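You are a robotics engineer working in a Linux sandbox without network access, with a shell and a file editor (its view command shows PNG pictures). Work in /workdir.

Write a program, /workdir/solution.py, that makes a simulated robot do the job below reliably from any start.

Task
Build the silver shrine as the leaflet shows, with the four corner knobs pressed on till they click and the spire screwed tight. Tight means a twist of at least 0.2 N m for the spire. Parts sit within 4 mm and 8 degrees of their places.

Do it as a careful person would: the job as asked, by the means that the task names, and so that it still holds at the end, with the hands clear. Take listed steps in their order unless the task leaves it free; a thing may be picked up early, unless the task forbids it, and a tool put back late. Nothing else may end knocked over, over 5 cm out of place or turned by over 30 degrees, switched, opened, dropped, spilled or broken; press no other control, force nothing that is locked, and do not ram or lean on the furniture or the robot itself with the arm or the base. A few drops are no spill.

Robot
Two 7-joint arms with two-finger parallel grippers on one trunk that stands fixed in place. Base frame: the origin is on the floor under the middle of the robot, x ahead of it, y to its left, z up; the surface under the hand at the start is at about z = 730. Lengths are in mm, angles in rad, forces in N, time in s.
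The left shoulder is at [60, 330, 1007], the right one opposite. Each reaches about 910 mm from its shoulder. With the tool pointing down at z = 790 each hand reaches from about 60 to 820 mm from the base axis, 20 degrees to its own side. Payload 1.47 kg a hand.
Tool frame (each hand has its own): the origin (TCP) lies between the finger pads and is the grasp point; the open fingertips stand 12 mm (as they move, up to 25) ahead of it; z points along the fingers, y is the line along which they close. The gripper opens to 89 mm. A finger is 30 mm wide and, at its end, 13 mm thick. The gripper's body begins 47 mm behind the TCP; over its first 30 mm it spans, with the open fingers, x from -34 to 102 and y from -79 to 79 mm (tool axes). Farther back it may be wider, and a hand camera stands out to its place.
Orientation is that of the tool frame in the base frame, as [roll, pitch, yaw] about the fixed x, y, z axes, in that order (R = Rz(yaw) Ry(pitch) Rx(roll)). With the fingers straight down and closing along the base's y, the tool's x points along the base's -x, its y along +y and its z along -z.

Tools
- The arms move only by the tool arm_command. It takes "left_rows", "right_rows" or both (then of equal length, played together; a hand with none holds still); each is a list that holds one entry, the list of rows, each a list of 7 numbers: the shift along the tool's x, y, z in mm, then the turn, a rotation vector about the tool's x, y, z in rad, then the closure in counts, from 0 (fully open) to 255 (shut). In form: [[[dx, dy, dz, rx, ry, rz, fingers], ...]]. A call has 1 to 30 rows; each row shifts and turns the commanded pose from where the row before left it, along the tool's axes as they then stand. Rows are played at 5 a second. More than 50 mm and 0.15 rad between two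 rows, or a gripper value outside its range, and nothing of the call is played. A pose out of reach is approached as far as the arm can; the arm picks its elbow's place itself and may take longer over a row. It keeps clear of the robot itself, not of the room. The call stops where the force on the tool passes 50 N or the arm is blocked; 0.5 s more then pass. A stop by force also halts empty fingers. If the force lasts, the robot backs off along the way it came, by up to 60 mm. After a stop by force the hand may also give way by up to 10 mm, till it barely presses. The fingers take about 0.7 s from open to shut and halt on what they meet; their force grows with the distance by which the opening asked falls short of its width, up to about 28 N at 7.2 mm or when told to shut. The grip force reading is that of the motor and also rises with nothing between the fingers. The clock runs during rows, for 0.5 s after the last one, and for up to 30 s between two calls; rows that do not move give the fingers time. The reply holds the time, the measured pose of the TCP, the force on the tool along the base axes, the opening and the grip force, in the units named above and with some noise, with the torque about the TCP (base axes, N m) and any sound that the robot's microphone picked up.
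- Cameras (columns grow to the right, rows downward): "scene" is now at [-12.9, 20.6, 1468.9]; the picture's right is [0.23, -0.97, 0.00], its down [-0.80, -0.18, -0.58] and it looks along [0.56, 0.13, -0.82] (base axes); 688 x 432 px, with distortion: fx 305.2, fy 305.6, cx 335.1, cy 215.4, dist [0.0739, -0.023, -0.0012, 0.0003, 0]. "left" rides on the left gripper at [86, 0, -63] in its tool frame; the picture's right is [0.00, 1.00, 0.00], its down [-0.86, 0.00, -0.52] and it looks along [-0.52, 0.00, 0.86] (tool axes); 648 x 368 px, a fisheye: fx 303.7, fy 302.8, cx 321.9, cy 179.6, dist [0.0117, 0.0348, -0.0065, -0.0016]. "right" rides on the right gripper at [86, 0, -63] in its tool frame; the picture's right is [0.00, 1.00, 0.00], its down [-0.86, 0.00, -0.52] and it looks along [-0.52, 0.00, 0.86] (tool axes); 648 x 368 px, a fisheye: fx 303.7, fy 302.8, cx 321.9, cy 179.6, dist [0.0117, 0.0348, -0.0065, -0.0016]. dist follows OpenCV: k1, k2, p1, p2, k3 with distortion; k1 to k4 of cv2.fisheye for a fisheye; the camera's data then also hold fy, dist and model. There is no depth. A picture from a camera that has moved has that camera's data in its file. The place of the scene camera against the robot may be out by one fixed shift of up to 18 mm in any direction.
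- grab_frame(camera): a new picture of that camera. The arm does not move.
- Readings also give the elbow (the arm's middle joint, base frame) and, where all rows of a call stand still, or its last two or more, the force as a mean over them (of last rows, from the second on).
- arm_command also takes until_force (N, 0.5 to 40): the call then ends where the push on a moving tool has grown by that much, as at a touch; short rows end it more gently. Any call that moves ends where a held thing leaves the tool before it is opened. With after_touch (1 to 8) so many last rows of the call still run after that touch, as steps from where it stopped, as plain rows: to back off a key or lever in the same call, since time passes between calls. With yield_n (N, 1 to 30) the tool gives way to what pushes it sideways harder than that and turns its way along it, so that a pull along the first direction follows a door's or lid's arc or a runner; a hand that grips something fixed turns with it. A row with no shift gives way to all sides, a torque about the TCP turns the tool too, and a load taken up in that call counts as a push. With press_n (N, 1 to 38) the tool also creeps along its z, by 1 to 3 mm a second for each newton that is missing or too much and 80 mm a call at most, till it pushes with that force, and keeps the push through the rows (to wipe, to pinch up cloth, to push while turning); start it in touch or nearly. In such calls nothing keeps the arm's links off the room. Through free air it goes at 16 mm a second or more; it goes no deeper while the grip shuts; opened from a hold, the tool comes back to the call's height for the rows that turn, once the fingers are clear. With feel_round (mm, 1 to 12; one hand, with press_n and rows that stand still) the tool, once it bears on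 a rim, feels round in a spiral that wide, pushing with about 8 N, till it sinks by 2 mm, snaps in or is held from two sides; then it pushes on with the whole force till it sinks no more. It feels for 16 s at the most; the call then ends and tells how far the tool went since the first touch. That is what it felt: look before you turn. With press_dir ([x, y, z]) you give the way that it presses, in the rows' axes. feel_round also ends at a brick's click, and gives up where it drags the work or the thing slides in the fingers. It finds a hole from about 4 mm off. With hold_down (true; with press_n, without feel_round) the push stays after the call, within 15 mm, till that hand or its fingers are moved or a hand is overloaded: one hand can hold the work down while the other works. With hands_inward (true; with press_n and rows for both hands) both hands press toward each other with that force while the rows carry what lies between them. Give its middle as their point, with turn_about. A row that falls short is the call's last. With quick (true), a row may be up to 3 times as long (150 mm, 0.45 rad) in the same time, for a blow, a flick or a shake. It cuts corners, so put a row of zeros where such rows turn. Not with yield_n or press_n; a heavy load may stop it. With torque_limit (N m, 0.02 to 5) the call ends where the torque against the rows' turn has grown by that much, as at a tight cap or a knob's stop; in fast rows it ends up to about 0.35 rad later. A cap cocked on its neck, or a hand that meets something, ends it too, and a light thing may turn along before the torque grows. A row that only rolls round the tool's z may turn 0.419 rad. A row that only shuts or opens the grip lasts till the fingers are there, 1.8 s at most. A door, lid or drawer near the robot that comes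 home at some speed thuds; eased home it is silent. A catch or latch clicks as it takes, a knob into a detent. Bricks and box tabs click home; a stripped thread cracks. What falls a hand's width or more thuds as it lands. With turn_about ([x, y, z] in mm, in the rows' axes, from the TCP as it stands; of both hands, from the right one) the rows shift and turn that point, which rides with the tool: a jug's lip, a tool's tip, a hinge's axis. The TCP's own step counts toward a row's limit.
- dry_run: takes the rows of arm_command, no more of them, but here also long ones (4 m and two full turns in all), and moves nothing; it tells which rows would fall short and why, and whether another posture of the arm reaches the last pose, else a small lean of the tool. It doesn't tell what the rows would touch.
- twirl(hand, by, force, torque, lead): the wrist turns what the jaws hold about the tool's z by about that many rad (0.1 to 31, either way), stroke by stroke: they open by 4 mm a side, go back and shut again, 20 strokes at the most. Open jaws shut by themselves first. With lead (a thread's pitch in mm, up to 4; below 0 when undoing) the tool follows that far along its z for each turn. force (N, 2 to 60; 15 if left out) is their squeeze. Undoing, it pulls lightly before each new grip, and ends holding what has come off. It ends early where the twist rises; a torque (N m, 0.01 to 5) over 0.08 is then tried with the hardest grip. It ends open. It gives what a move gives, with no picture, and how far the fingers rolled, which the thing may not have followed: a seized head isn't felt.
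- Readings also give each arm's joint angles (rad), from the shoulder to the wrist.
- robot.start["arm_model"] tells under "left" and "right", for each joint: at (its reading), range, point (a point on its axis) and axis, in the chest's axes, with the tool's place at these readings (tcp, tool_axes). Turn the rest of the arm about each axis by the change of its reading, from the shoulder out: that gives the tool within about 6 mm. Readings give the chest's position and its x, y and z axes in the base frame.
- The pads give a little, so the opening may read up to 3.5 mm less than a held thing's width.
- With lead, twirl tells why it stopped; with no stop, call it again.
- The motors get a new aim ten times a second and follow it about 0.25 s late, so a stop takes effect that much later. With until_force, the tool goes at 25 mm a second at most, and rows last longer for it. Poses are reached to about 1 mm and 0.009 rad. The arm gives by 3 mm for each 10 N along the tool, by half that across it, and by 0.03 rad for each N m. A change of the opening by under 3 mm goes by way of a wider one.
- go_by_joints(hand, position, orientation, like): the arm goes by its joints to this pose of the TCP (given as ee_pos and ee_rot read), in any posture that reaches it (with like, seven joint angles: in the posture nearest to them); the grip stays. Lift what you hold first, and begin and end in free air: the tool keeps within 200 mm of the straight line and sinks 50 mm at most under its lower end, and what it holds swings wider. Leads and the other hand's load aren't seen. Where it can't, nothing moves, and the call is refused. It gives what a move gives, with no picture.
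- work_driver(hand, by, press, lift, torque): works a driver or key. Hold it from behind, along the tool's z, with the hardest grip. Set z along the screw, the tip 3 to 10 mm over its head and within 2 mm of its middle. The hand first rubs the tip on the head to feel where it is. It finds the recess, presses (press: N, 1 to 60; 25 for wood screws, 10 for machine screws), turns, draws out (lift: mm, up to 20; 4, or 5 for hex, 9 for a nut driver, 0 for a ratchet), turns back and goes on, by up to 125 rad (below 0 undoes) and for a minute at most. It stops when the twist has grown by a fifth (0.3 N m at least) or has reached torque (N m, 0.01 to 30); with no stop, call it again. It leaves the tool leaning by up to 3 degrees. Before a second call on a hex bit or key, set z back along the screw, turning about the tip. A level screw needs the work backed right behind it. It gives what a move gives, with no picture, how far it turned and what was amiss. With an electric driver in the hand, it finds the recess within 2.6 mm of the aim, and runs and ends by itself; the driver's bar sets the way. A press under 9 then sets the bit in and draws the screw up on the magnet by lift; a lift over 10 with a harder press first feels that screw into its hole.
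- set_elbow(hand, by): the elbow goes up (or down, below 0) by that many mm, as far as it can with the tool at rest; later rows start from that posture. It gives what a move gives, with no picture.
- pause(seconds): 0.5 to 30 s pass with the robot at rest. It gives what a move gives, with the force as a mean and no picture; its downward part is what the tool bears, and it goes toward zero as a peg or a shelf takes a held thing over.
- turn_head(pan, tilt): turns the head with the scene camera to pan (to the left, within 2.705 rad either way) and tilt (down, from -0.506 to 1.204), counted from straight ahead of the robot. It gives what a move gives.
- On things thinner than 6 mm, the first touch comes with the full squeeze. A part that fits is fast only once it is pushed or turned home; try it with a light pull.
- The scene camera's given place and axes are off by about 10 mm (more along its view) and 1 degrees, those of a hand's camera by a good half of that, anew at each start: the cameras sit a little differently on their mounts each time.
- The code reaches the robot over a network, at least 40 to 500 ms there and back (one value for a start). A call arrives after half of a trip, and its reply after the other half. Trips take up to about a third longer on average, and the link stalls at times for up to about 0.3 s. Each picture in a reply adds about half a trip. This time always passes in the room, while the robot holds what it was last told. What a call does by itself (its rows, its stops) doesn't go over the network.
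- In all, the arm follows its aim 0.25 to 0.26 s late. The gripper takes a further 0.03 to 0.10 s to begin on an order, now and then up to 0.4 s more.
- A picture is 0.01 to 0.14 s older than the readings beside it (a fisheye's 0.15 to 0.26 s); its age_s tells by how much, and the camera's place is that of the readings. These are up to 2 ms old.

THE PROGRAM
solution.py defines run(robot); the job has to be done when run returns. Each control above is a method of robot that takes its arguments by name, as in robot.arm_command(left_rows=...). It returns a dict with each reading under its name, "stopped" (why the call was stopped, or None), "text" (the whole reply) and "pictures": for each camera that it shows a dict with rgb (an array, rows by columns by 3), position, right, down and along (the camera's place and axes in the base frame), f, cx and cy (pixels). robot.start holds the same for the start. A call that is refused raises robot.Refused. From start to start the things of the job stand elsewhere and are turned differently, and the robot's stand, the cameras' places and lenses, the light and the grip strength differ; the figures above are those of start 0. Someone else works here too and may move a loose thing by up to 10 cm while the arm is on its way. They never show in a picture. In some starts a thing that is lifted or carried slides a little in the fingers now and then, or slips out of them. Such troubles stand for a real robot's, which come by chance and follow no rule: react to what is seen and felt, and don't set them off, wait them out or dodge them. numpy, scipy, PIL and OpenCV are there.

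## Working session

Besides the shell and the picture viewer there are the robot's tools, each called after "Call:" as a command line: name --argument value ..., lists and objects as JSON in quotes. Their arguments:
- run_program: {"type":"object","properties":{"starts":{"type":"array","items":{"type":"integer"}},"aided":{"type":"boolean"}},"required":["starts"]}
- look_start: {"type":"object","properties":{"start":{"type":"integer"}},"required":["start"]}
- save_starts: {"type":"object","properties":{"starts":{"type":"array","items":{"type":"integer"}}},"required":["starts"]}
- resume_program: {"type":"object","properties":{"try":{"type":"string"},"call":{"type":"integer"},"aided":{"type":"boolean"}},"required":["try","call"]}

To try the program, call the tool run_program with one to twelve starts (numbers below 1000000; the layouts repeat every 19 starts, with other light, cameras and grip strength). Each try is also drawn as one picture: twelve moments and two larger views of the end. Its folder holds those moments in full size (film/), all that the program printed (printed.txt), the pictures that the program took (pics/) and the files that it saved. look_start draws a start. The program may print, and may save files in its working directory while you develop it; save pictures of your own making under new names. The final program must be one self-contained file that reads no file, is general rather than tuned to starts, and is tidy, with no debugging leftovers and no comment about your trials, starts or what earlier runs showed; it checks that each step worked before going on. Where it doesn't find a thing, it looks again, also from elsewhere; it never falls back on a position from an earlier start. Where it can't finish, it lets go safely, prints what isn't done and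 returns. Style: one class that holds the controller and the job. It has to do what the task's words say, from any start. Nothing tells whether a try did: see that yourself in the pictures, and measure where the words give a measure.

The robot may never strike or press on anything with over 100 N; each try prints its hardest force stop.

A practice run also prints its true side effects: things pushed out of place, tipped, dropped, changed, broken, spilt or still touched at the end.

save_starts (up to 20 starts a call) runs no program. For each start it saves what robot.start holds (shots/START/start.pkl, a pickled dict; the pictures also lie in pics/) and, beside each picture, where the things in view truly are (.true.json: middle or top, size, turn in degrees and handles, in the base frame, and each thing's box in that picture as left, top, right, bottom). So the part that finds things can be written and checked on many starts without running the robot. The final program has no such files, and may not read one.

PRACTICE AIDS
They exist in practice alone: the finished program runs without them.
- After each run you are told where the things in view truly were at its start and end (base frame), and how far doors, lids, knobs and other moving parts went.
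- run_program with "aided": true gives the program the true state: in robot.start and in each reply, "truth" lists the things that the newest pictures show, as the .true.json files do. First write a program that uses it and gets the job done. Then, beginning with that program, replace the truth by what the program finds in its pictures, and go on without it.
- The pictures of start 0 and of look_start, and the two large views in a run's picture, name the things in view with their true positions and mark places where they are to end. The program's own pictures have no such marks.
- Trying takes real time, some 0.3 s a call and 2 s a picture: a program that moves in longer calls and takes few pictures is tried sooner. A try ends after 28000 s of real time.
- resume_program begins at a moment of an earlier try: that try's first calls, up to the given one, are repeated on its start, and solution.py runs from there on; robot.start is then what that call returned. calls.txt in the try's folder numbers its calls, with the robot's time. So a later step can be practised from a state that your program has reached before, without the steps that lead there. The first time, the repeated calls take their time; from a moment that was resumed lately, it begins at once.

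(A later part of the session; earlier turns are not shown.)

```bash
cd /workdir; cat src/b_move.py src/c_see.py
```

```text
class ShrineBuilder:
    """Moves the arms, keeps a model of the table from the hand cameras and builds the shrine."""

    def __init__(self, robot):
        self.robot = robot
        self.state = dict(robot.start)
        self.arms = robot.start["arm_model"]
        self.chest = pose(robot.start["chest position"], np.array(robot.start["chest axes"]).T)
        self.opening = {hand: OPEN for hand in SIDE}
        self.mounts = {hand: np.eye(4) for hand in SIDE}
        self.offsets = {hand: np.zeros(3) for hand in SIDE}
        self.held = {hand: None for hand in SIDE}
        self.parked = {hand: False for hand in SIDE}
        self.calibrated = False
        self.things = []
        self.sounds = []
        self.postures = {}
        self.snags = []

    # ------------------------------------------------------------------ arms

    def command(self, tool, **arguments):
        """Calls one of the robot's tools; returns why it stopped, if it did."""
        reply = getattr(self.robot, tool)(**arguments)
        self.state.update(reply)
        if reply.get("heard"):
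            self.sounds.append(str(reply["heard"]))
        return reply["stopped"]

    def heard(self, sound):
        return any(sound in entry for entry in self.sounds)

    def tcp(self, hand):
        return pose(self.state[hand + "_ee_pos"] + self.offsets[hand],
                    Rotation.from_euler("xyz", self.state[hand + "_ee_rot"]).as_matrix())

    def joints(self, hand):
        return np.array(self.state[hand + "_joint angles"])

    def width(self, hand):
        return self.state[hand + "_width"]

    def shoulder(self, hand):
        return apply(self.chest, self.arms[hand]["point"][0])

    def nearest(self, point):
        return min(SIDE, key=lambda hand: norm(point - self.shoulder(hand)))

    def outward(self, hand, point):
        """The heading from the shoulder toward a point."""
        return bearing(point - self.shoulder(hand))

    def forward(self, hand, angles):
        """The tool's pose, and a point on and the axis of each joint, at these angles."""
        arm = self.arms[hand]
        turn, shift, points, axes = self.chest[:3, :3], self.chest[:3, 3], [], []
        for point, axis, angle in zip(np.array(arm["point"]), unit(np.array(arm["axis"])), angles - arm["at"]):
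            points.append(turn @ point + shift)
            axes.append(turn @ axis)
            turn = turn @ rot(axis * angle)
            shift = points[-1] - turn @ point
        return pose(turn @ arm["tcp"] + shift, turn @ np.array(arm["tool_axes"]).T), np.array(points), np.array(axes)

    def posture(self, hand, goal):
        """Joint angles, with the elbow up, that reach a tool pose; None if there are none."""
        wrist = apply(goal, (0, 0, -250))
        if norm(wrist - self.shoulder(hand)) > 740:
            return None
        low, high = np.array(self.arms[hand]["range"]).T
        outward = self.outward(hand, wrist)
        roll = (outward - bearing(goal[:, 1]) + np.pi / 2) % (2 * np.pi) - np.pi
        angles = np.array([-SIDE[hand] * outward, 0, 0, 1.9, 0, 1.2, -SIDE[hand] * np.clip(roll, -2.7, 2.7)])
        upright = np.array([0, 0, 0.02, 0, 0, 0, 0])
        for _ in range(30):
            tool, points, axes = self.forward(hand, angles)
            error = np.concatenate([(goal - tool)[:3, 3] / 200, rotvec(goal[:3, :3] @ tool[:3, :3].T)])
            excess = angles - np.clip(angles, low + 0.3, high - 0.3)
            system = np.vstack([np.cross(axes, tool[:3, 3] - points).T / 200, axes.T,
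                                np.diag(upright), 0.1 * np.diag(excess != 0), 0.02 * np.eye(7)])
            wanted = np.concatenate([error, -upright * angles, -0.1 * excess, np.zeros(7)])
            step = np.linalg.solve(system.T @ system, system.T @ wanted)
            angles = angles + step * min(1, 0.4 / (abs(step).max() + 1e-12))
            if abs(step).max() < 3e-3:
                break
        inside = (angles > low + 0.12).all() and (angles < high - 0.12).all() and angles[3] > 0.45
        return angles if inside and norm(error) < 0.008 else None

    def arm_points(self, hand, angles):
        """Points around the wrist and the forearm."""
        points = self.forward(hand, angles)[1]
        middles = np.array([points[4], points[6], (points[3] + points[4]) / 2, points[3]])
        return (middles[:, None] + 65 * unit(shell((-1, -1, -1), (1, 1, 1), 0.5))).reshape(-1, 3)

    def row(self, hand, motion=(0, 0, 0, 0, 0, 0)):
        return [*map(float, motion), float(np.clip((OPEN - self.opening[hand]) / 0.349, 0, 255))]

    def play(self, hand, rows, **options):
        self.parked[hand] = False
        for first in range(0, len(rows), 30):
            stopped = self.command("arm_command", **{hand + "_rows": [rows[first:first + 30]]}, **options)
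            if stopped:
                return stopped
        return None

    def line(self, hand, goal, step=35, **options):
        """Moves the tool straight to a pose; returns why it stopped short, if it did."""
        now = self.tcp(hand)
        shift, turn = (goal - now)[:3, 3], rotvec(inv(now) @ goal)
        count = int(np.ceil(max(1, norm(shift) / step, norm(turn) / 0.14)))
        return self.play(hand, [self.row(hand, np.r_[shift @ now[:3, :3] @ rot(turn * i / count), turn] / count)
                                for i in range(count)], **options)

    def trim(self, hand, goal, tolerance=0.5):
        """Takes out what a move has left between the tool and its goal; False if much of it stays."""
        for _ in range(4):
            if near(self.tcp(hand), goal, tolerance, 0.008) or self.line(hand, goal, until_force=8):
                break
        return near(self.tcp(hand), goal, 3, 0.05)

    def jaws(self, hand, opening):
        self.opening[hand] = min(opening, OPEN)
        self.play(hand, [self.row(hand)])
        self.command("pause", seconds=0.5)

    def holds(self, hand):
        return abs(self.width(hand) - self.held[hand].grip.width) < 3

    def body(self, hand):
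        """Points on the hand and on what it holds, in the tool frame."""
        part = self.held[hand]
        points = hand_points(self.width(hand) if part else 18, min(self.width(hand), OPEN))[::3]
        return np.vstack([points, apply(part.hold, part.kind.points)]) if part else points

    def raised(self, hand, frame, level):
        """The pose at that height above a frame, drawn toward the shoulder as far as reach needs."""
        inward = unit((self.shoulder(hand) - frame[:3, 3]) * (1, 1, 0))
        for pull in range(0, 180, 20):
            higher = shifted(frame, pull * inward + (level - frame[2, 3]) * UP)
            angles = self.posture(hand, higher)
            if angles is not None:
                return higher, angles
        return None, None

    def route(self, hand, goal):
        """The lowest way to a goal that goes up, across by the joints and down; None if none is clear."""
        now, body, relief = self.tcp(hand), self.body(hand), self.relief()
        wide, close = np.maximum(widened(relief, 20) + 22, MAT_Z + 48), widened(relief, 1)
        for level in max(now[2, 3], goal[2, 3]) + np.arange(0, 330, 30):
            out, first = (now, self.joints(hand)) if level < now[2, 3] + 1 else self.raised(hand, now, level)
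            back, last = self.raised(hand, goal, level)
            if out is None or back is None:
                continue
            across = [first + share * (last - first) for share in np.linspace(0, 1, 25)]
            slanted = [shifted(a, share * (b - a)[:3, 3]) for a, b in ((now, out), (goal, back))
                       for share in np.linspace(0.1, 1, 10) if norm((b - a)[:2, 3]) > 1]
            if (all(above(wide, apply(self.forward(hand, angles)[0], body)) for angles in across)
                    and all(above(relief, self.arm_points(hand, angles)) for angles in across)
                    and all(above(close, apply(frame, body)) for frame in slanted)):
                return out, back, last
        return None

    def travel(self, hand, goal):
        """Takes the hand from free air to a pose in free air, clear of all known things."""
        for detour in (None, self.middle_pose(hand), self.rest_pose(hand)):
            if detour is not None:
                self.follow(hand, detour)
            if self.follow(hand, goal):
                return
        self.snags.append((hand, goal))
        raise RuntimeError(f"the {hand} hand finds no way")

    def follow(self, hand, goal):
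        way = self.route(hand, goal)
        if way is None:
            return False
        out, back, angles = way
        stopped = norm((out - self.tcp(hand))[:3, 3]) > 2 and self.line(hand, out)
        if not stopped:
            self.parked[hand] = False
            try:
                stopped = self.command("go_by_joints", hand=hand, like=angles.tolist(),
                                       position=(back[:3, 3] - self.offsets[hand]).tolist(),
                                       orientation=Rotation.from_matrix(back[:3, :3]).as_euler("xyz").tolist())
            except self.robot.Refused:
                return False
        if not stopped and norm((goal - back)[:3, 3]) > 2:
            stopped = self.line(hand, goal, step=20)
        if stopped:
            raise RuntimeError(f"the {hand} hand was stopped on its way: {stopped}")
        if self.held[hand] and not self.holds(hand):
            raise RuntimeError(f"the {self.held[hand].name} slipped out")
        return True

    def rest_pose(self, hand):
        return downward((330, SIDE[hand] * 500, 1100), -SIDE[hand] * np.pi / 2)

    def middle_pose(self, hand):
        return downward((430, SIDE[hand] * 250, 1140), 0)

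    def park(self, hand):
        if not self.parked[hand]:
            self.travel(hand, self.rest_pose(hand))
            self.parked[hand] = True

    # ------------------------------------------------------------- the model

    def add(self, name, where, state, carrier=None):
        thing = Record(name=name, kind=KINDS[name], pose=where, state=state, carrier=carrier)
        self.things.append(thing)
        return thing

    def named(self, name, *states):
        return [t for t in self.things if t.name == name and (not states or t.state in states)]

    def update(self, thing, where):
        """Gives a thing a new pose; what it carries goes along."""
        change = where @ inv(thing.pose)
        thing.pose = where
        for other in self.things:
            if other.carrier is thing:
                self.update(other, change @ other.pose)

    def centre(self, thing):
        return apply(thing.pose, thing.kind.middle)

    def deck(self):
        """The plate that is uppermost on the shrine."""
        return (self.named("canopy", "mounted") or [self.platform])[0]

    def relief(self, *without):
        """Height map of the table with all known things on it but these."""
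        relief = np.full(MAP_SHAPE, TABLE_Z, np.float32)
        pieces = [apply(t.pose, piece) for t in self.things for piece in t.kind.pieces
                  if t.state not in ("held", "lost") and not any(t is w for w in without)]
        for piece in sorted(pieces, key=lambda p: p[:, 2].max()):
            corners = np.int32(np.rint(16 * (piece[:, :2] - MAP_CORNER)[:, ::-1]))
            cv2.fillConvexPoly(relief, cv2.convexHull(corners), float(piece[:, 2].max()), shift=4)
        return relief

    # ---------------------------------------------------------------- seeing

    def eye(self, view):
        """The camera's true pose for a picture."""
        return shifted(view.given, self.offsets[view.hand]) @ self.mounts[view.hand]

    def masked(self, view, pieces, grow):
        """A copy of a view in which these pieces, given in the base frame, count as not seen."""
        cover, before = np.zeros(view.rgb.shape[:2], np.uint8), inv(self.eye(view))
        for piece in pieces:
            points = apply(before, (piece[:, None] + piece[None, ::max(1, len(piece) // 8)]).reshape(-1, 3) / 2)
            points = np.vstack([points, apply(before, piece)])
            if points[:, 2].max() > 0:
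                cv2.fillConvexPoly(cover, cv2.convexHull(np.int32(project(view.lens, points))), 255)
        clear = np.minimum(view.masks["clear"], 255 - cv2.dilate(cover, np.ones((2 * grow + 1,) * 2)))
        return Record(**{**vars(view), "masks": {**view.masks, "clear": clear}})

    def votes(self, views, material, points):
        """For a two-dimensional array of points, the share of the views that show the material there."""
        total, count = 0, 0
        for view in views:
            pixels = project(view.lens, np.float32(apply(inv(self.eye(view)), points)))
            clear = sample(view.masks["clear"], pixels)
            total, count = total + clear * sample(view.masks[material], pixels), count + clear
        return np.float32(total / np.maximum(count, 1.5))

    def fit(self, shape, views, seen_by, sigma, spreads, relief=None):
        """Fits the numbers x so that the shape, at seen_by(x, view), lies on the pictures' edges.

        sigma is how far each number is expected to be from zero, spreads how
        many pixels from the shape an edge is looked for in each round.
        """
        count, sigma = len(sigma), np.array(sigma, float)
        x = np.zeros(count + len(views))
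        for spread in spreads:
            rows, total = [np.zeros((0, len(x) + 3))], 0
            for index, view in enumerate(views):
                seen = seen_by(x[:count] * sigma, view)
                nudged = np.array([seen_by((x[:count] + 1e-3 * e) * sigma, view) for e in np.eye(count)])
                parts = [(material, outline(pieces, seen)) for material, pieces in shape.skins.items()]
                if shape.holes is not None and spread < 4:
                    parts.append((None, shape.holes))
                for material, samples in parts:
                    total += len(samples)
                    if relief is not None:
                        eye = self.eye(view)
                        samples = samples[in_sight(relief, apply(eye @ seen, samples[:, :3]), eye[:3, 3])]
                    if not len(samples):
                        continue
                    pixels, normal, offset, strength, visible = find_edges(view, seen, samples, material, spread)
                    moved = samples[:, :3] @ nudged[:, :3, :3].transpose(0, 2, 1) + nudged[:, None, :3, 3]
                    slopes = np.zeros((len(samples), len(x)))
                    slopes[:, :count] = 1e3 * ((project(view.lens, moved) - pixels) * normal).sum(-1).T
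                    slopes[:, count + index] = 0.7 if material else 0
                    offset = offset - slopes[:, count:] @ x[count:]
                    rows.append(np.column_stack([slopes, offset, strength, np.full(len(offset), index)])[visible])
            rows = np.vstack(rows)
            slopes, (offset, strength, source) = rows[:, :-3], rows[:, -3:].T
            step = np.zeros(len(x))
            for _ in range(5):
                weight = strength / (1 + ((offset - slopes @ step) / (0.4 * spread)) ** 2)
                normal_matrix = slopes.T @ (slopes * weight[:, None]) + np.eye(len(x))
                step = np.linalg.solve(normal_matrix, slopes.T @ (weight * offset) - x)
            x += step
        support = strength * np.exp(-0.5 * ((offset - slopes @ step) / 0.8) ** 2)
        return Record(x=x[:count] * sigma, score=support.sum() / max(len(support), 0.3 * total, 1),
                      scores=[support[source == i].mean() if (source == i).sum() > 20 else np.nan
                              for i in range(len(views))])

    def refine(self, shape, guess, views, sigma, spreads=(6, 4, 2.5, 1.5, 1.2), relief=None, axes=np.eye(4)):
        """Fits a pose near the guess; sigma holds the shifts along and the turns about the axes."""
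        pivot = pose(apply(guess, shape.middle), axes[:3, :3])
        local = inv(pivot) @ guess
        before = {id(view): inv(self.eye(view)) @ pivot for view in views}
        result = self.fit(shape, views, lambda x, view: before[id(view)] @ twist(x) @ local, sigma, spreads, relief)
        result.pose = pivot @ twist(result.x) @ local
        return result

    def best_views(self, views, point, count, relief=None):
        """The views that show a point from nearest and from the most different sides."""
        offers = []
        for view in views:
            eye = self.eye(view)
            circle = project(view.lens, apply(inv(eye), point + ring(0, 0, 15)))
            if sample(view.masks["clear"], circle[None]).mean() > 0.8 and (
                    relief is None or in_sight(relief, point[None], eye[:3, 3])[0]):
                offers.append((view, eye[:3, 3] - point))
        chosen = []
        while offers and len(chosen) < count:
            worth = [min([norm(unit(ray) - unit(c[1])) for c in chosen] + [0.6]) / norm(ray) for _, ray in offers]
            chosen.append(offers.pop(np.argmax(worth)))
        return [view for view, _ in chosen]

    def scan(self, name, views, z, allowed=lambda point: True):
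        """Poses, the likeliest first, where a map at height z shows the kind's main rectangle."""
        shape, step = KINDS[name], 5
        corner = shape.skins[shape.material][0].max(0)
        x, y = np.mgrid[150:850:step, -550:700:step]
        votes = self.votes(views, shape.material, np.stack([x, y, np.full(x.shape, z)], -1))
        reach = int(norm(corner[:2]) + 20) // step
        u, v = step * np.mgrid[-reach:reach + 1, -reach:reach + 1]
        yaws, responses = np.arange(0, np.pi, 12 / norm(corner)), []
        for yaw in yaws:
            beyond = np.maximum(abs(u * np.cos(yaw) + v * np.sin(yaw)) - corner[0],
                                abs(v * np.cos(yaw) - u * np.sin(yaw)) - corner[1])
            inner, outer = beyond < 0, (beyond > 5) & (beyond < 22)
            responses.append(cv2.filter2D(votes, -1, np.float32(inner / inner.sum() - outer / outer.sum()),
                                          borderType=cv2.BORDER_CONSTANT))
        response, yaw = np.max(responses, 0), yaws[np.argmax(responses, 0)]
        peaks = np.argwhere((response == cv2.dilate(response, np.ones((21, 21)))) & (response > 0.25))
        peaks = [(i, j) for i, j in peaks if allowed(np.array([x[i, j], y[i, j], z]))]
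        return [pose((x[i, j], y[i, j], z - corner[2]), yaw[i, j] + flip)
                for i, j in sorted(peaks, key=lambda p: -response[p[0], p[1]])[:3]
                for flip in (0, np.pi)[:3 - shape.turns]]

    def spots(self, shape, views, middle, reach):
        """Points, the likeliest first, around which the views agree on an unknown lump of the shape's material."""
        step = 3
        x, y = np.meshgrid(*[np.arange(m - r, m + r, step) for m, r in zip(middle, reach)], indexing="ij")
        floor, size = heights(self.relief(), np.stack([x, y], -1)), np.median(shape.size) / step
        known = [apply(t.pose, piece) for t in self.things if t.state not in ("held", "lost")
                 for piece in t.kind.skins.get(shape.material, [])]
        views = [self.masked(view, known, 3) for view in views]
        levels, responses = np.arange(TABLE_Z + 8, self.deck().pose[2, 3] + 40, 7), []
        for z in levels:
            votes = self.votes(views, shape.material, np.stack([x, y, np.full(x.shape, z)], -1))
            lump = cv2.GaussianBlur(votes, (0, 0), size / 4) - 0.7 * cv2.GaussianBlur(votes, (0, 0), size)
            responses.append(lump * (z > floor + 1) * (z < floor + 36))
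        response, z = np.max(responses, 0), levels[np.argmax(responses, 0)]
        peaks = np.argwhere((response == cv2.dilate(response, np.ones((7, 7)))) & (response > 0.12))
        return [np.array([x[i, j], y[i, j], z[i, j]]) for i, j in sorted(peaks, key=lambda p: -response[p[0], p[1]])]

    def recognise(self, shape, point, reach, views, relief):
        """Poses, the likeliest first, in which a part that rests near a point matches the pictures' edges."""
        grid = np.mgrid[-reach:reach:3.0, -reach:reach:3.0, :1].reshape(3, -1).T
        grid = point + grid[norm(grid, axis=1) < reach]
        maps = [edge_maps(view, shape.material) * (view.masks["clear"] > 0) for view in views]
        offers = []
        for attitude in attitudes(shape):
            centred = attitude @ pose(-shape.middle)
            spots, score = resting(relief, grid, apply(centred, shape.points)), 0
            for view, edges in zip(views, maps):
                before = inv(self.eye(view))
                seen = before @ shifted(centred, point)
                samples = outline(shape.skins[shape.material], seen)
                samples = samples[::len(samples) // 48 + 1]
                normals = crossings(view, seen, samples)[2]
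                directions = np.rint(bearing(normals.T) * 8 / np.pi).astype(int) % 16
                pixels = project(view.lens, np.float32(apply(before, spots[:, None] + apply(centred, samples[:, :3]))))
                pixels = np.clip(np.rint(pixels).astype(int), 0, np.array(edges.shape[:0:-1]) - 1)
                score = score + edges[directions, pixels[..., 1], pixels[..., 0]].sum(1) / max(len(samples), 1)
            offers.append((score.max(), shifted(centred, spots[score.argmax()])))
        return [where for _, where in sorted(offers, key=lambda offer: -offer[0])]

    def fit_with_mounts(self, shape, guess, views, spreads, apart=0.0):
        """Fits a level thing's place with the errors of the cameras' mounts and of the arms against each other."""
        def errors(x, hand):
            return SIDE[hand] * np.r_[x[4:6], 0], self.mounts[hand] @ twist(x[6:12] if hand == "left" else x[12:])

        def seen_by(x, view):
            offset, mount = errors(x, view.hand)
            return inv(shifted(view.given, offset) @ mount) @ guess @ pose(x[:3], x[3])

        sigma = [10, 10, 0.1, 0.05, apart, apart] + 2 * [5, 5, 5, 0.006, 0.006, 0.006]
        result = self.fit(shape, views, seen_by, sigma, spreads)
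        result.pose = guess @ pose(result.x[:3], result.x[3])
        result.offsets, result.mounts = ({hand: errors(result.x, hand)[i] for hand in SIDE} for i in (0, 1))
        return result
```

```bash
cd /workdir; cat src/d_find.py src/e_plan.py
```

```text
    # --------------------------------------------------------------- finding

    def photograph(self, hand):
        self.command("pause", seconds=0.5)
        view = read_picture(self.robot.grab_frame(camera=hand)["pictures"][hand], hand)
        view.hands = [apply(self.tcp(h), piece) for h in SIDE for piece in finger_pieces(min(self.width(h), OPEN))]
        view.hands += [apply(self.tcp(h) @ part.hold, piece) for h, part in self.held.items() if part
                       for piece in part.kind.pieces]
        return self.masked(view, view.hands, 4) if self.calibrated else view

    def viewpoint(self, hand, point, heading, distance, pitch):
        """A tool pose, clear and in reach, whose camera sees the point from about that side and distance."""
        body, relief = self.body(hand), self.relief()
        wide, mark = widened(relief, 20) + 25, np.r_[point[:2], max(point[2], heights(relief, point))]
        options = itertools.product((0, 0.3, -0.3, 0.6, -0.6, 1.0, -1.0), (0, 0.35, -0.3, 0.65), (0, 40, 80, 140, 200))
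        for turn, lean, more in sorted(options, key=lambda o: abs(o[0]) + abs(o[1]) * (1 + 4 * pitch) + o[2] / 150):
            frame = downward(point, heading + turn, pitch + lean) @ pose(-CAMERA - (distance + more) * GAZE)
            if (above(wide, apply(frame, body)) and in_sight(relief, mark[None], apply(frame, CAMERA))[0]
                    and self.strain(hand, frame, relief) < np.inf):
                return frame
        return None

    def look_at(self, hand, point, turns, distance, pitch=0.0):
        """Pictures of a point from several sides, which are counted from the side away from the shoulder."""
        self.park(OTHER[hand])
        if self.held[hand] is None and self.opening[hand] < 70:
            self.jaws(hand, 70)
        views = []
        for turn in turns:
            frame = self.viewpoint(hand, point, self.outward(hand, point) + turn, distance, pitch)
            if frame is not None and self.follow(hand, frame):
                views.append(self.photograph(hand))
        return views

    def survey(self, turn=0.0):
        """Pictures of the whole table from high above."""
        views = []
        for hand, spots in (("left", ((400, 380, -0.3), (600, 280, 0.3), (480, 120, 0))),
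                            ("right", ((480, -50, 0), (600, -230, -0.3), (400, -330, 0.3)))):
            self.park(OTHER[hand])
            if self.held[hand] is None and self.opening[hand] < OPEN:
                self.jaws(hand, OPEN)
            for x, y, heading in spots:
                if self.follow(hand, downward((x, y, MAT_Z), heading + turn, 0.5) @ pose(-CAMERA - 430 * GAZE)):
                    views.append(self.photograph(hand))
        return views

    def on_tray(self, point, margin):
        return (abs(apply(inv(self.tray.pose), point)[:2]) < TRAY_HALF + margin).all()

    def locate_plate(self, name, views, z, *without):
        """The best fit of the platform or the canopy with its top at height z, or None."""
        shape, relief = KINDS[name], self.relief(*without) if self.calibrated else None
        others = [t.pose for t in self.things if t.name in ("platform", "canopy") and t.state == "loose"
                  and not any(t is w for w in without)]
        fits = []
        for guess in self.scan(name, views, z, lambda p: self.on_tray(p, 20)
                               and all(norm(p[:2] - other[:2, 3]) > 100 for other in others)):
            best = self.best_views(views, apply(guess, shape.middle), 6)
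            fits += [self.refine(shape, guess @ pose((0, y, 0)), best, (10, 10, 0.5, 0.003, 0.003, 0.08),
                                 (14, 8, 5, 3, 2, 1.5), relief) for y in (-12, 12) if best]
        fit = max(fits, key=lambda f: f.score, default=None)
        return fit if fit and fit.score > 0.15 else None

    def explore(self):
        """Finds the tray and the platform, calibrates the cameras on them and finds all else."""
        for turn in (0, 0.5, -0.5):
            views = self.survey(turn)
            fits = [self.fit_with_mounts(KINDS["tray"], guess, views, (16, 10, 6, 4, 2.5, 1.5))
                    for guess in self.scan("tray", views, MAT_Z)[:2]]
            tray = max(fits, key=lambda f: f.score, default=None)
            if tray is None or tray.score < 0.25:
                continue
            self.things, self.mounts = [], tray.mounts
            self.add("trunk", np.eye(4), "fixed")
            self.tray = self.add("tray", tray.pose, "fixed")
            for name, places in RACKS.items():
                for place in places:
                    self.add(name, tray.pose @ place, "racked", self.tray)
            self.add("leaflet", self.locate_leaflet(views), "fixed")
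            platform = self.locate_plate("platform", views, MAT_Z + PLATFORM_HEIGHT)
            if platform is None:
                continue
            self.platform = self.add("platform", platform.pose, "loose")
            close = self.calibrate()
            if close:
                self.update(self.tray, self.refine(KINDS["tray"], tray.pose,
                                                   [self.masked(view, view.hands, 4) for view in views], LEVEL,
                                                   relief=self.relief(self.tray)).pose)
                for name, count in LOOSE.items():
                    for _ in range(count):
                        self.add(name, None, "lost")
                self.find_lost([self.masked(view, view.hands, 4) for view in views + close])
                return
        raise RuntimeError("the tray or the platform was not found")

    def locate_leaflet(self, views):
        """The leaflet stands behind the tray."""
        fits = [self.refine(KINDS["leaflet"], self.tray.pose @ pose((x, 220, TABLE_Z - MAT_Z)), views,
                            (30, 15, 0.01, 0.001, 0.001, 0.06), (20, 12, 8, 5, 3, 2)) for x in (-80, -20, 40, 100)]
        return max(fits, key=lambda f: f.score).pose

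    def calibrate(self):
        """Finds how both cameras sit, from pictures of the platform; returns these, or None."""
        middle, views = self.platform.pose[:3, 3], []
        for hand in ("right", "left"):
            self.park(OTHER[hand])
            for turn, pitch, height, ahead, aside in CALIBRATION_POSES:
                frame = downward(middle + height * UP, self.outward(hand, middle) + SIDE[hand] * turn, pitch)
                frame = shifted(frame, (frame[:3, 0] * (ahead - 90 * pitch) + frame[:3, 1] * aside) * (1, 1, 0))
                if self.posture(hand, frame) is not None and self.follow(hand, frame):
                    views.append(self.photograph(hand))
        fit = self.fit_with_mounts(KINDS["platform"], self.platform.pose, views, (14, 9, 6, 4, 2.5, 1.5, 1.2, 1.2), 1)
        if np.nanmin(fit.scores) < 0.08 or fit.score < 0.2:
            return None
        self.mounts, self.offsets, self.calibrated = fit.mounts, fit.offsets, True
        self.update(self.platform, fit.pose)
        return views

    def move_shrine(self, where, share=1.0):
        """Moves the model of the shrine that share of the way to where its deck was seen."""
        deck = self.deck()
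        change = inv(deck.pose) @ levelled(where, deck.pose[2, 3])
        moved = deck.pose @ pose(share * change[:3, 3], share * bearing(change[:, 0]))
        self.update(self.platform, moved @ inv(deck.pose) @ self.platform.pose)

    def track_shrine(self, views):
        """Finds the shrine in these pictures; returns how far it has moved, or None if they do not show it."""
        deck = self.deck()
        relief, old = self.relief(deck), deck.pose
        fit, wider = (self.refine(deck.kind, old, views, (5, 5, 0.4, 0.002, 0.002, 0.04), spreads, relief)
                      for spreads in ((2.5, 1.5, 1.2), (9, 6, 4, 2.5, 1.5, 1.2)))
        anywhere = self.locate_plate(deck.name, views, old[2, 3] + deck.kind.pieces[0][:, 2].max(),
                                     self.platform, *[t for t in self.things if t.state == "mounted"])
        if anywhere and anywhere.pose[:3, 0] @ old[:3, 0] > 0:
            anywhere = self.refine(deck.kind, anywhere.pose, views, LEVEL, (2.5, 1.5, 1.2), relief)
            wider = max(wider, anywhere, key=lambda f: f.score)
        if wider.score > 1.25 * fit.score:
            fit = wider
        if fit.score < 0.15:
            return None
        self.move_shrine(fit.pose, 0.6 if near(fit.pose, old, 1.5, 0.01) else 1)
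        return norm((fit.pose - old)[:2, 3])

    def measure_shrine(self, hand, count=1):
        """Measures where the shrine stands from straight above, with more pictures if it has moved."""
        deck, views = self.deck(), []
        for turn in (0, 1.6, -1.6):
            views += self.look_at(hand, deck.pose[:3, 3], [turn], 270, OVERHEAD)
            moved = self.track_shrine(views) if len(views) >= count else None
            if moved is not None and (moved < 1.5 or len(views) > 2):
                return
        for turn in (0, 0.5, -0.5):
            self.track_shrine(self.survey(turn))
            views = self.look_at(hand, deck.pose[:3, 3], (-1.6, 0, 1.6), 270, OVERHEAD)
            if views and self.track_shrine(views) is not None:
                return
        raise RuntimeError(f"the {deck.name} was not found again")

    def settle(self, shape, guess, views, relief, spreads=(6, 4, 2.5, 1.5, 1.2)):
        """Fits a loose part freely; if it may stand upright on what is under it, it is taken to."""
        fit = self.refine(shape, guess, views, (4, 4, 4, 0.15, 0.15, 0.15), spreads, relief)
        if shape.reversible and tilt(fit.pose) > QUARTER:
            fit.pose = fit.pose @ pose(2 * shape.middle, (np.pi, 0, 0))
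        if tilt(fit.pose) < 0.25 and shape.stands:
            floor = np.median(heights(relief, fit.pose[:3, 3] + ring(0, 0, 2)))
            level = self.refine(shape, levelled(fit.pose @ pose(shape.middle), floor), views, LEVEL,
                                (4, 2.5, 1.5, 1.2), relief)
            if level.score > 0.85 * fit.score or near(level.pose, fit.pose, 3.5, 0.1):
                return level
        return fit

    def homes(self, name):
        """The poses in the racks and on the shrine where a part of this kind can sit and none is known to."""
        poses = [self.tray.pose @ place for place in RACKS.get(name, [])]
        poses += [self.deck().pose @ place for part, base, places in STEPS for place in places
                  if part == name and base == self.deck().name]
        return [p for p in poses if not any(near(p, t.pose, 8, 4) for t in self.named(name, "racked", "mounted"))]

    def identify(self, name, point, views, relief, tries, reach=0):
        """The best fit of a kind of part to a lump seen near a point, however it may lie."""
        shape = KINDS[name]
        views = self.best_views(views, np.r_[point[:2], max(point[2], heights(relief, point)) + 5], 5, relief)
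        if len(views) < 2:
            return Record(score=0)
        reach = max(reach, 8 + 0.1 * shape.size.max() + 0.4 * (shape.size.max() - np.median(shape.size)))
        fits = [self.settle(shape, guess, views, relief)
                for guess in self.recognise(shape, point, reach, views[:3], relief)[:tries]]
        fits += [self.refine(shape, home, views, (1, 1, 1, 0.02, 0.02, 0.02), (2.5, 1.5, 1.2), relief)
                 for home in self.homes(name) if norm((home[:3, 3] - point)[:2]) < reach]
        fit = max(fits, key=lambda f: f.score)
        if not shape.turns:
            fit.pose = pose(fit.pose[:3, 3], bearing(fit.pose[:, 2])) @ pose(turn=(0, tilt(fit.pose), 0))
        return fit

    def find_lost(self, views):
        """Finds in these pictures what it can of the parts whose place is not known."""
        for canopy in self.named("canopy", "lost"):
            fit = self.locate_plate("canopy", views, MAT_Z + 12)
            if fit:
                canopy.pose, canopy.state = fit.pose, "loose"
        for material in ("red", "silver", "gold"):
            lost = [t for t in self.things if t.state == "lost" and t.kind.material == material]
            if not lost:
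                continue
            names, relief, offers = sorted({t.name for t in lost}), self.relief(), []
            smallest = min((t.kind for t in lost), key=lambda shape: shape.size.prod())
            for point in self.spots(smallest, views, self.tray.pose[:2, 3] + (20, -30), (240, 440))[:len(lost) + 4]:
                offers += [(name, self.identify(name, point, views, relief, 2)) for name in names]
            for name, fit in sorted(offers, key=lambda offer: -offer[1].score):
                parts = self.named(name, "lost")
                if parts and fit.score > 0.15 and self.vacant(apply(fit.pose, KINDS[name].middle)):
                    parts[0].pose, parts[0].state = fit.pose, "seen"

    def vacant(self, point):
        """Whether no known part has its middle at this point."""
        return all(norm(self.centre(t) - point) > 14 for t in self.things if t.state not in ("held", "lost"))

    def examine(self, part):
        """Looks at a part from close by and from three sides, to see just how it lies."""
        point = self.centre(part)
        hand = self.nearest(point)
        views = self.look_at(hand, point, (-1.9, 0, 1.9), 150 + part.kind.size.max() / 2)
        fit = self.identify(part.name, point, views, self.relief(part), 6)
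        part.state = "lost"
        if fit.score > 0.15 and self.vacant(apply(fit.pose, part.kind.middle)):
            part.pose, part.state = fit.pose, "loose"

    def seek(self, part, turn):
        """Looks for a lost part around where it was last, then all over the table."""
        views = []
        if part.pose is not None:
            point = np.r_[self.centre(part)[:2], MAT_Z + 20]
            views = self.look_at(self.nearest(point), point, turn + np.array([-2.2, -0.7, 0.7, 2.2]), 280)
            self.find_lost(views)
        if part.state == "lost":
            self.find_lost(views + self.survey(turn))

    # -------------------------------------------------------------- planning

    def crowding(self, reliefs, tool, narrow, wide):
        """A cost for how near the hand comes to things on its way to a pose; infinite if it touches."""
        points = apply(tool, hand_points(narrow, min(wide, OPEN)))
        if approach(tool)[2] < 0.995:
            points = np.vstack([points, points[::2] + 20 * approach(tool)])
        allowance = 0.15 * (points[:, 2] - points[:, 2].min())
        cells, least = cell_of(points), np.inf
        for relief, (margin, cost) in zip(reliefs[::-1], MARGINS[::-1]):
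            if (points[:, 2] - np.minimum(margin, allowance) < relief[cells] + 0.5).any():
                break
            least = cost
        return least

    def strain(self, hand, tool, relief):
        """A cost for how near to its limits the arm is at a tool pose; infinite if it cannot be there."""
        key = (hand, *np.rint(tool[:3, 3] / 8), *np.rint(30 * tool[:3, 1:3].ravel()))
        if key not in self.postures:
            self.postures[key] = self.posture(hand, tool)
        angles = self.postures[key]
        if angles is None or not above(relief, self.arm_points(hand, angles)):
            return np.inf
        snags = sum(hand == other and near(tool, where, 45, 0.3) for other, where in self.snags)
        return (0.1 * abs(angles[6]) + 3 * max(0, abs(angles[6]) - 2.5) + 4 * max(0, 0.85 - angles[3])
                + 2 * max(0, 0.5 - abs(angles[5])) + 3 * snags)

    def rater(self, shape, ends, parts):
        """A function that rates a grip, by its number, on a part at one of these poses.

        The parts stand at the first of the poses. The function returns each
        hand's cost by heading, and the spare opening to use by heading.
        """
        @functools.lru_cache(None)
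        def reliefs(index):
            relief = self.relief(*parts[index:index + 1])
            return [widened(relief, margin) for margin, _ in MARGINS]

        @functools.lru_cache(None)
        def rate(end, number):
            hold, maps = shape.grips[number], reliefs(min(end, len(parts)))
            tools = ends[end] @ hold.tools
            costs, spares = np.full((2, len(tools)), np.inf), np.zeros(len(tools))
            corners = np.vstack(finger_pieces(hold.width))
            for i, tool in enumerate(tools):
                if slant(tool) == np.inf or not above(maps[-1], apply(tool, corners)):
                    continue
                cost, spares[i] = min((self.crowding(maps, tool, hold.width, hold.width + spare) + extra, spare)
                                      for spare, extra in ((18, 0), (8, 0.6)))
                if cost < np.inf:
                    costs[:, i] = [cost + slant(tool) + self.strain(hand, tool, maps[0])
                                   + self.strain(hand, shifted(tool, 50 * approach(tool)), maps[0]) for hand in SIDE]
            return costs, spares

        return rate

    def plan_carry(self, parts, base, places, uses):
        """Chooses which part one hand carries to which place next, and how; None if none can."""
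        shape = parts[0].kind
        ends = [part.pose for part in parts] + [base.pose @ place for place in places]
        rate, plans, costs = self.rater(shape, ends, parts), {}, np.full((len(parts), len(places)), 1e3)
        for i, j in np.ndindex(costs.shape):
            bounds = [hold.cost + slant(ends[i] @ hold.tools).min() + slant(ends[len(parts) + j] @ hold.tools).min()
                      if hold.use in uses else np.inf for hold in shape.grips]
            for number in np.argsort(bounds):
                if bounds[number] > costs[i, j] - 0.4:
                    break
                hold, (taking, spares) = shape.grips[number], rate(i, number)
                if bounds[number] - slant(ends[i] @ hold.tools).min() + taking.min() > costs[i, j] - 0.2:
                    continue
                putting, rooms = rate(len(parts) + j, number)
                turn = hold.headings[:, None] - hold.headings
                total = hold.cost + taking[:, :, None] + putting[:, None] + mismatch(shape, turn)
                h, a, b = np.unravel_index(total.argmin(), total.shape)
                if total[h, a, b] < costs[i, j]:
                    costs[i, j], hand = total[h, a, b], list(SIDE)[h]
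                    plans[i, j] = Record(part=parts[i], base=base, place=places[j], cost=costs[i, j], meeting=None,
                                         target=places[j] @ pose(turn=turn[b, a]),
                                         take=Record(hand=hand, grip=hold, tool=hold.tools[a], spare=spares[a]),
                                         put=Record(hand=hand, grip=hold, tool=hold.tools[a], spare=rooms[b]))
        return plans.get(min(zip(*linear_sum_assignment(costs)), key=lambda pair: costs[pair]))

    def stations(self, shape):
        """Roomy points on the mat, beside the tray and on the canopy, where a part could be put down."""
        relief = self.relief()
        room = 4 * cv2.distanceTransform(np.uint8(abs(relief - self.tray.pose[2, 3]) < 1)[::4, ::4], cv2.DIST_L2, 5)
        points = [apply(self.tray.pose, (470, -30, TABLE_Z - MAT_Z))]
        points += [apply(canopy.pose, (x, 0, 12)) for canopy in self.named("canopy", "mounted") for x in (-62, 62)]
        for _ in range(4):
            i, j = np.unravel_index(room.argmax(), room.shape)
            points.append(np.r_[MAP_CORNER + (4 * i, 4 * j), self.tray.pose[2, 3]])
            cv2.circle(room, (int(j), int(i)), 25, 0, -1)
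        return [p for p in points if abs(heights(relief, p + ring(0, 0, shape.size.max() / 2 + 4)) - p[2]).max() < 1.5]

    def meeting(self, take, put):
        """A pose in the air where both hands can grip a part at once in these ways; None if there is none."""
        gap = inv(take.tool) @ put.tool
        points = hand_points(put.grip.width, put.grip.width + put.spare)[::2]
        if any(in_hand(apply(pose((0, 0, a)) @ gap @ pose((0, 0, -b)), points), take.grip.width, 3)
               for a, b in ((0, 0), (0, 25), (25, 0), (0, 50), (50, 0))):
            return None
        across = unit(take.tool[:3, 2] - put.tool[:3, 2])
        aligned = pose(turn=Rotation.align_vectors([(0, -SIDE[take.hand], 0)], [across])[0].as_matrix())
        relief = widened(self.relief(), 20) + 25
        for z, y in itertools.product((900, 970, 1040, 1110), (0, 100, -100)):
            offers = []
            for roll in around(12):
                where = pose((430, y, z), (0, roll, 0)) @ aligned
                tools = [(move.hand, where @ move.tool @ pose((0, 0, -back))) for move in (take, put) for back in (0, 80)]
                if all(slant(tool) < np.inf and above(relief, apply(tool, points)) for _, tool in tools):
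                    offers.append((sum(self.strain(hand, tool, relief) + slant(tool) for hand, tool in tools), where))
            cost, where = min(offers, key=lambda offer: offer[0], default=(np.inf, None))
            if cost < np.inf:
                return where
        return None

    def plan_handover(self, part, base, places):
        """Chooses how one hand takes a part and gives it to the other, which mounts it; None if they cannot."""
        shape = part.kind
        rate = self.rater(shape, [part.pose] + [base.pose @ place for place in places], [part])
        takes, puts = [], []
        for (number, hold), (h, hand) in itertools.product(enumerate(shape.grips), enumerate(SIDE)):
            costs, spares = rate(0, number)
            takes += [Record(hand=hand, grip=hold, tool=hold.tools[a], spare=spares[a], cost=hold.cost + costs[h, a])
                      for a in np.argsort(costs[h])[:2] if costs[h, a] < np.inf]
            for j in range(len(places)) if hold.use == "mount" and abs(hold.lean) < 0.5 else ():
                costs, spares = rate(1 + j, number)
                b = costs[h].argmin()
                puts += [Record(hand=hand, grip=hold, tool=tool, spare=spares[b], cost=hold.cost + costs[h, b],
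                                place=places[j], turn=hold.headings[b] - heading)
                         for tool, heading in zip(hold.tools, hold.headings)
                         if costs[h, b] + mismatch(shape, hold.headings[b] - heading) < np.inf]
        pairs = [(take, put) for take in takes for put in puts if take.hand != put.hand
                 and take.tool[:3, 2] @ put.tool[:3, 2] < 0.3]
        for take, put in sorted(pairs, key=lambda pair: pair[0].cost + pair[1].cost)[:1500]:
            where = self.meeting(take, put)
            if where is not None:
                return Record(part=part, base=base, place=put.place, cost=take.cost + put.cost, meeting=where,
                              target=put.place @ pose(turn=put.turn), take=take, put=put)
        return None

    def plan_regrip(self, part, upright):
        """Chooses how a part is put down where it can be gripped better, upright or as it lies; None if it cannot."""
        shape, poses = part.kind, []
        for point in self.stations(shape):
            if upright:
                poses.append(pose(point))
            elif point[2] < MAT_Z + 5 and norm((point - self.centre(part))[:2]) > 30:
                for turn in (2.4, -2.4):
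                    lying = pose(turn=turn - bearing(part.pose[:, 2])) @ pose(turn=part.pose[:3, :3]) @ pose(-shape.middle)
                    poses.append(shifted(lying, point - apply(lying, shape.points)[:, 2].min() * UP))
        if not poses:
            return None
        return self.plan_carry([part], self.tray, [inv(self.tray.pose) @ where for where in poses],
                               ("mount", "stand") if upright else ("mount", "stand", "pass"))

    def plan(self, parts, base, places):
        """The next move of one of the parts: to its place if it can go there, else to where it can be regripped."""
        plan = self.plan_carry(parts, base, places, ("mount",))
        for part in parts:
            plan = (plan or part.kind.stands and self.plan_regrip(part, True) or self.plan_handover(part, base, places)
                    or tilt(part.pose) > 0.5 and self.plan_regrip(part, False))
        return plan or None
```

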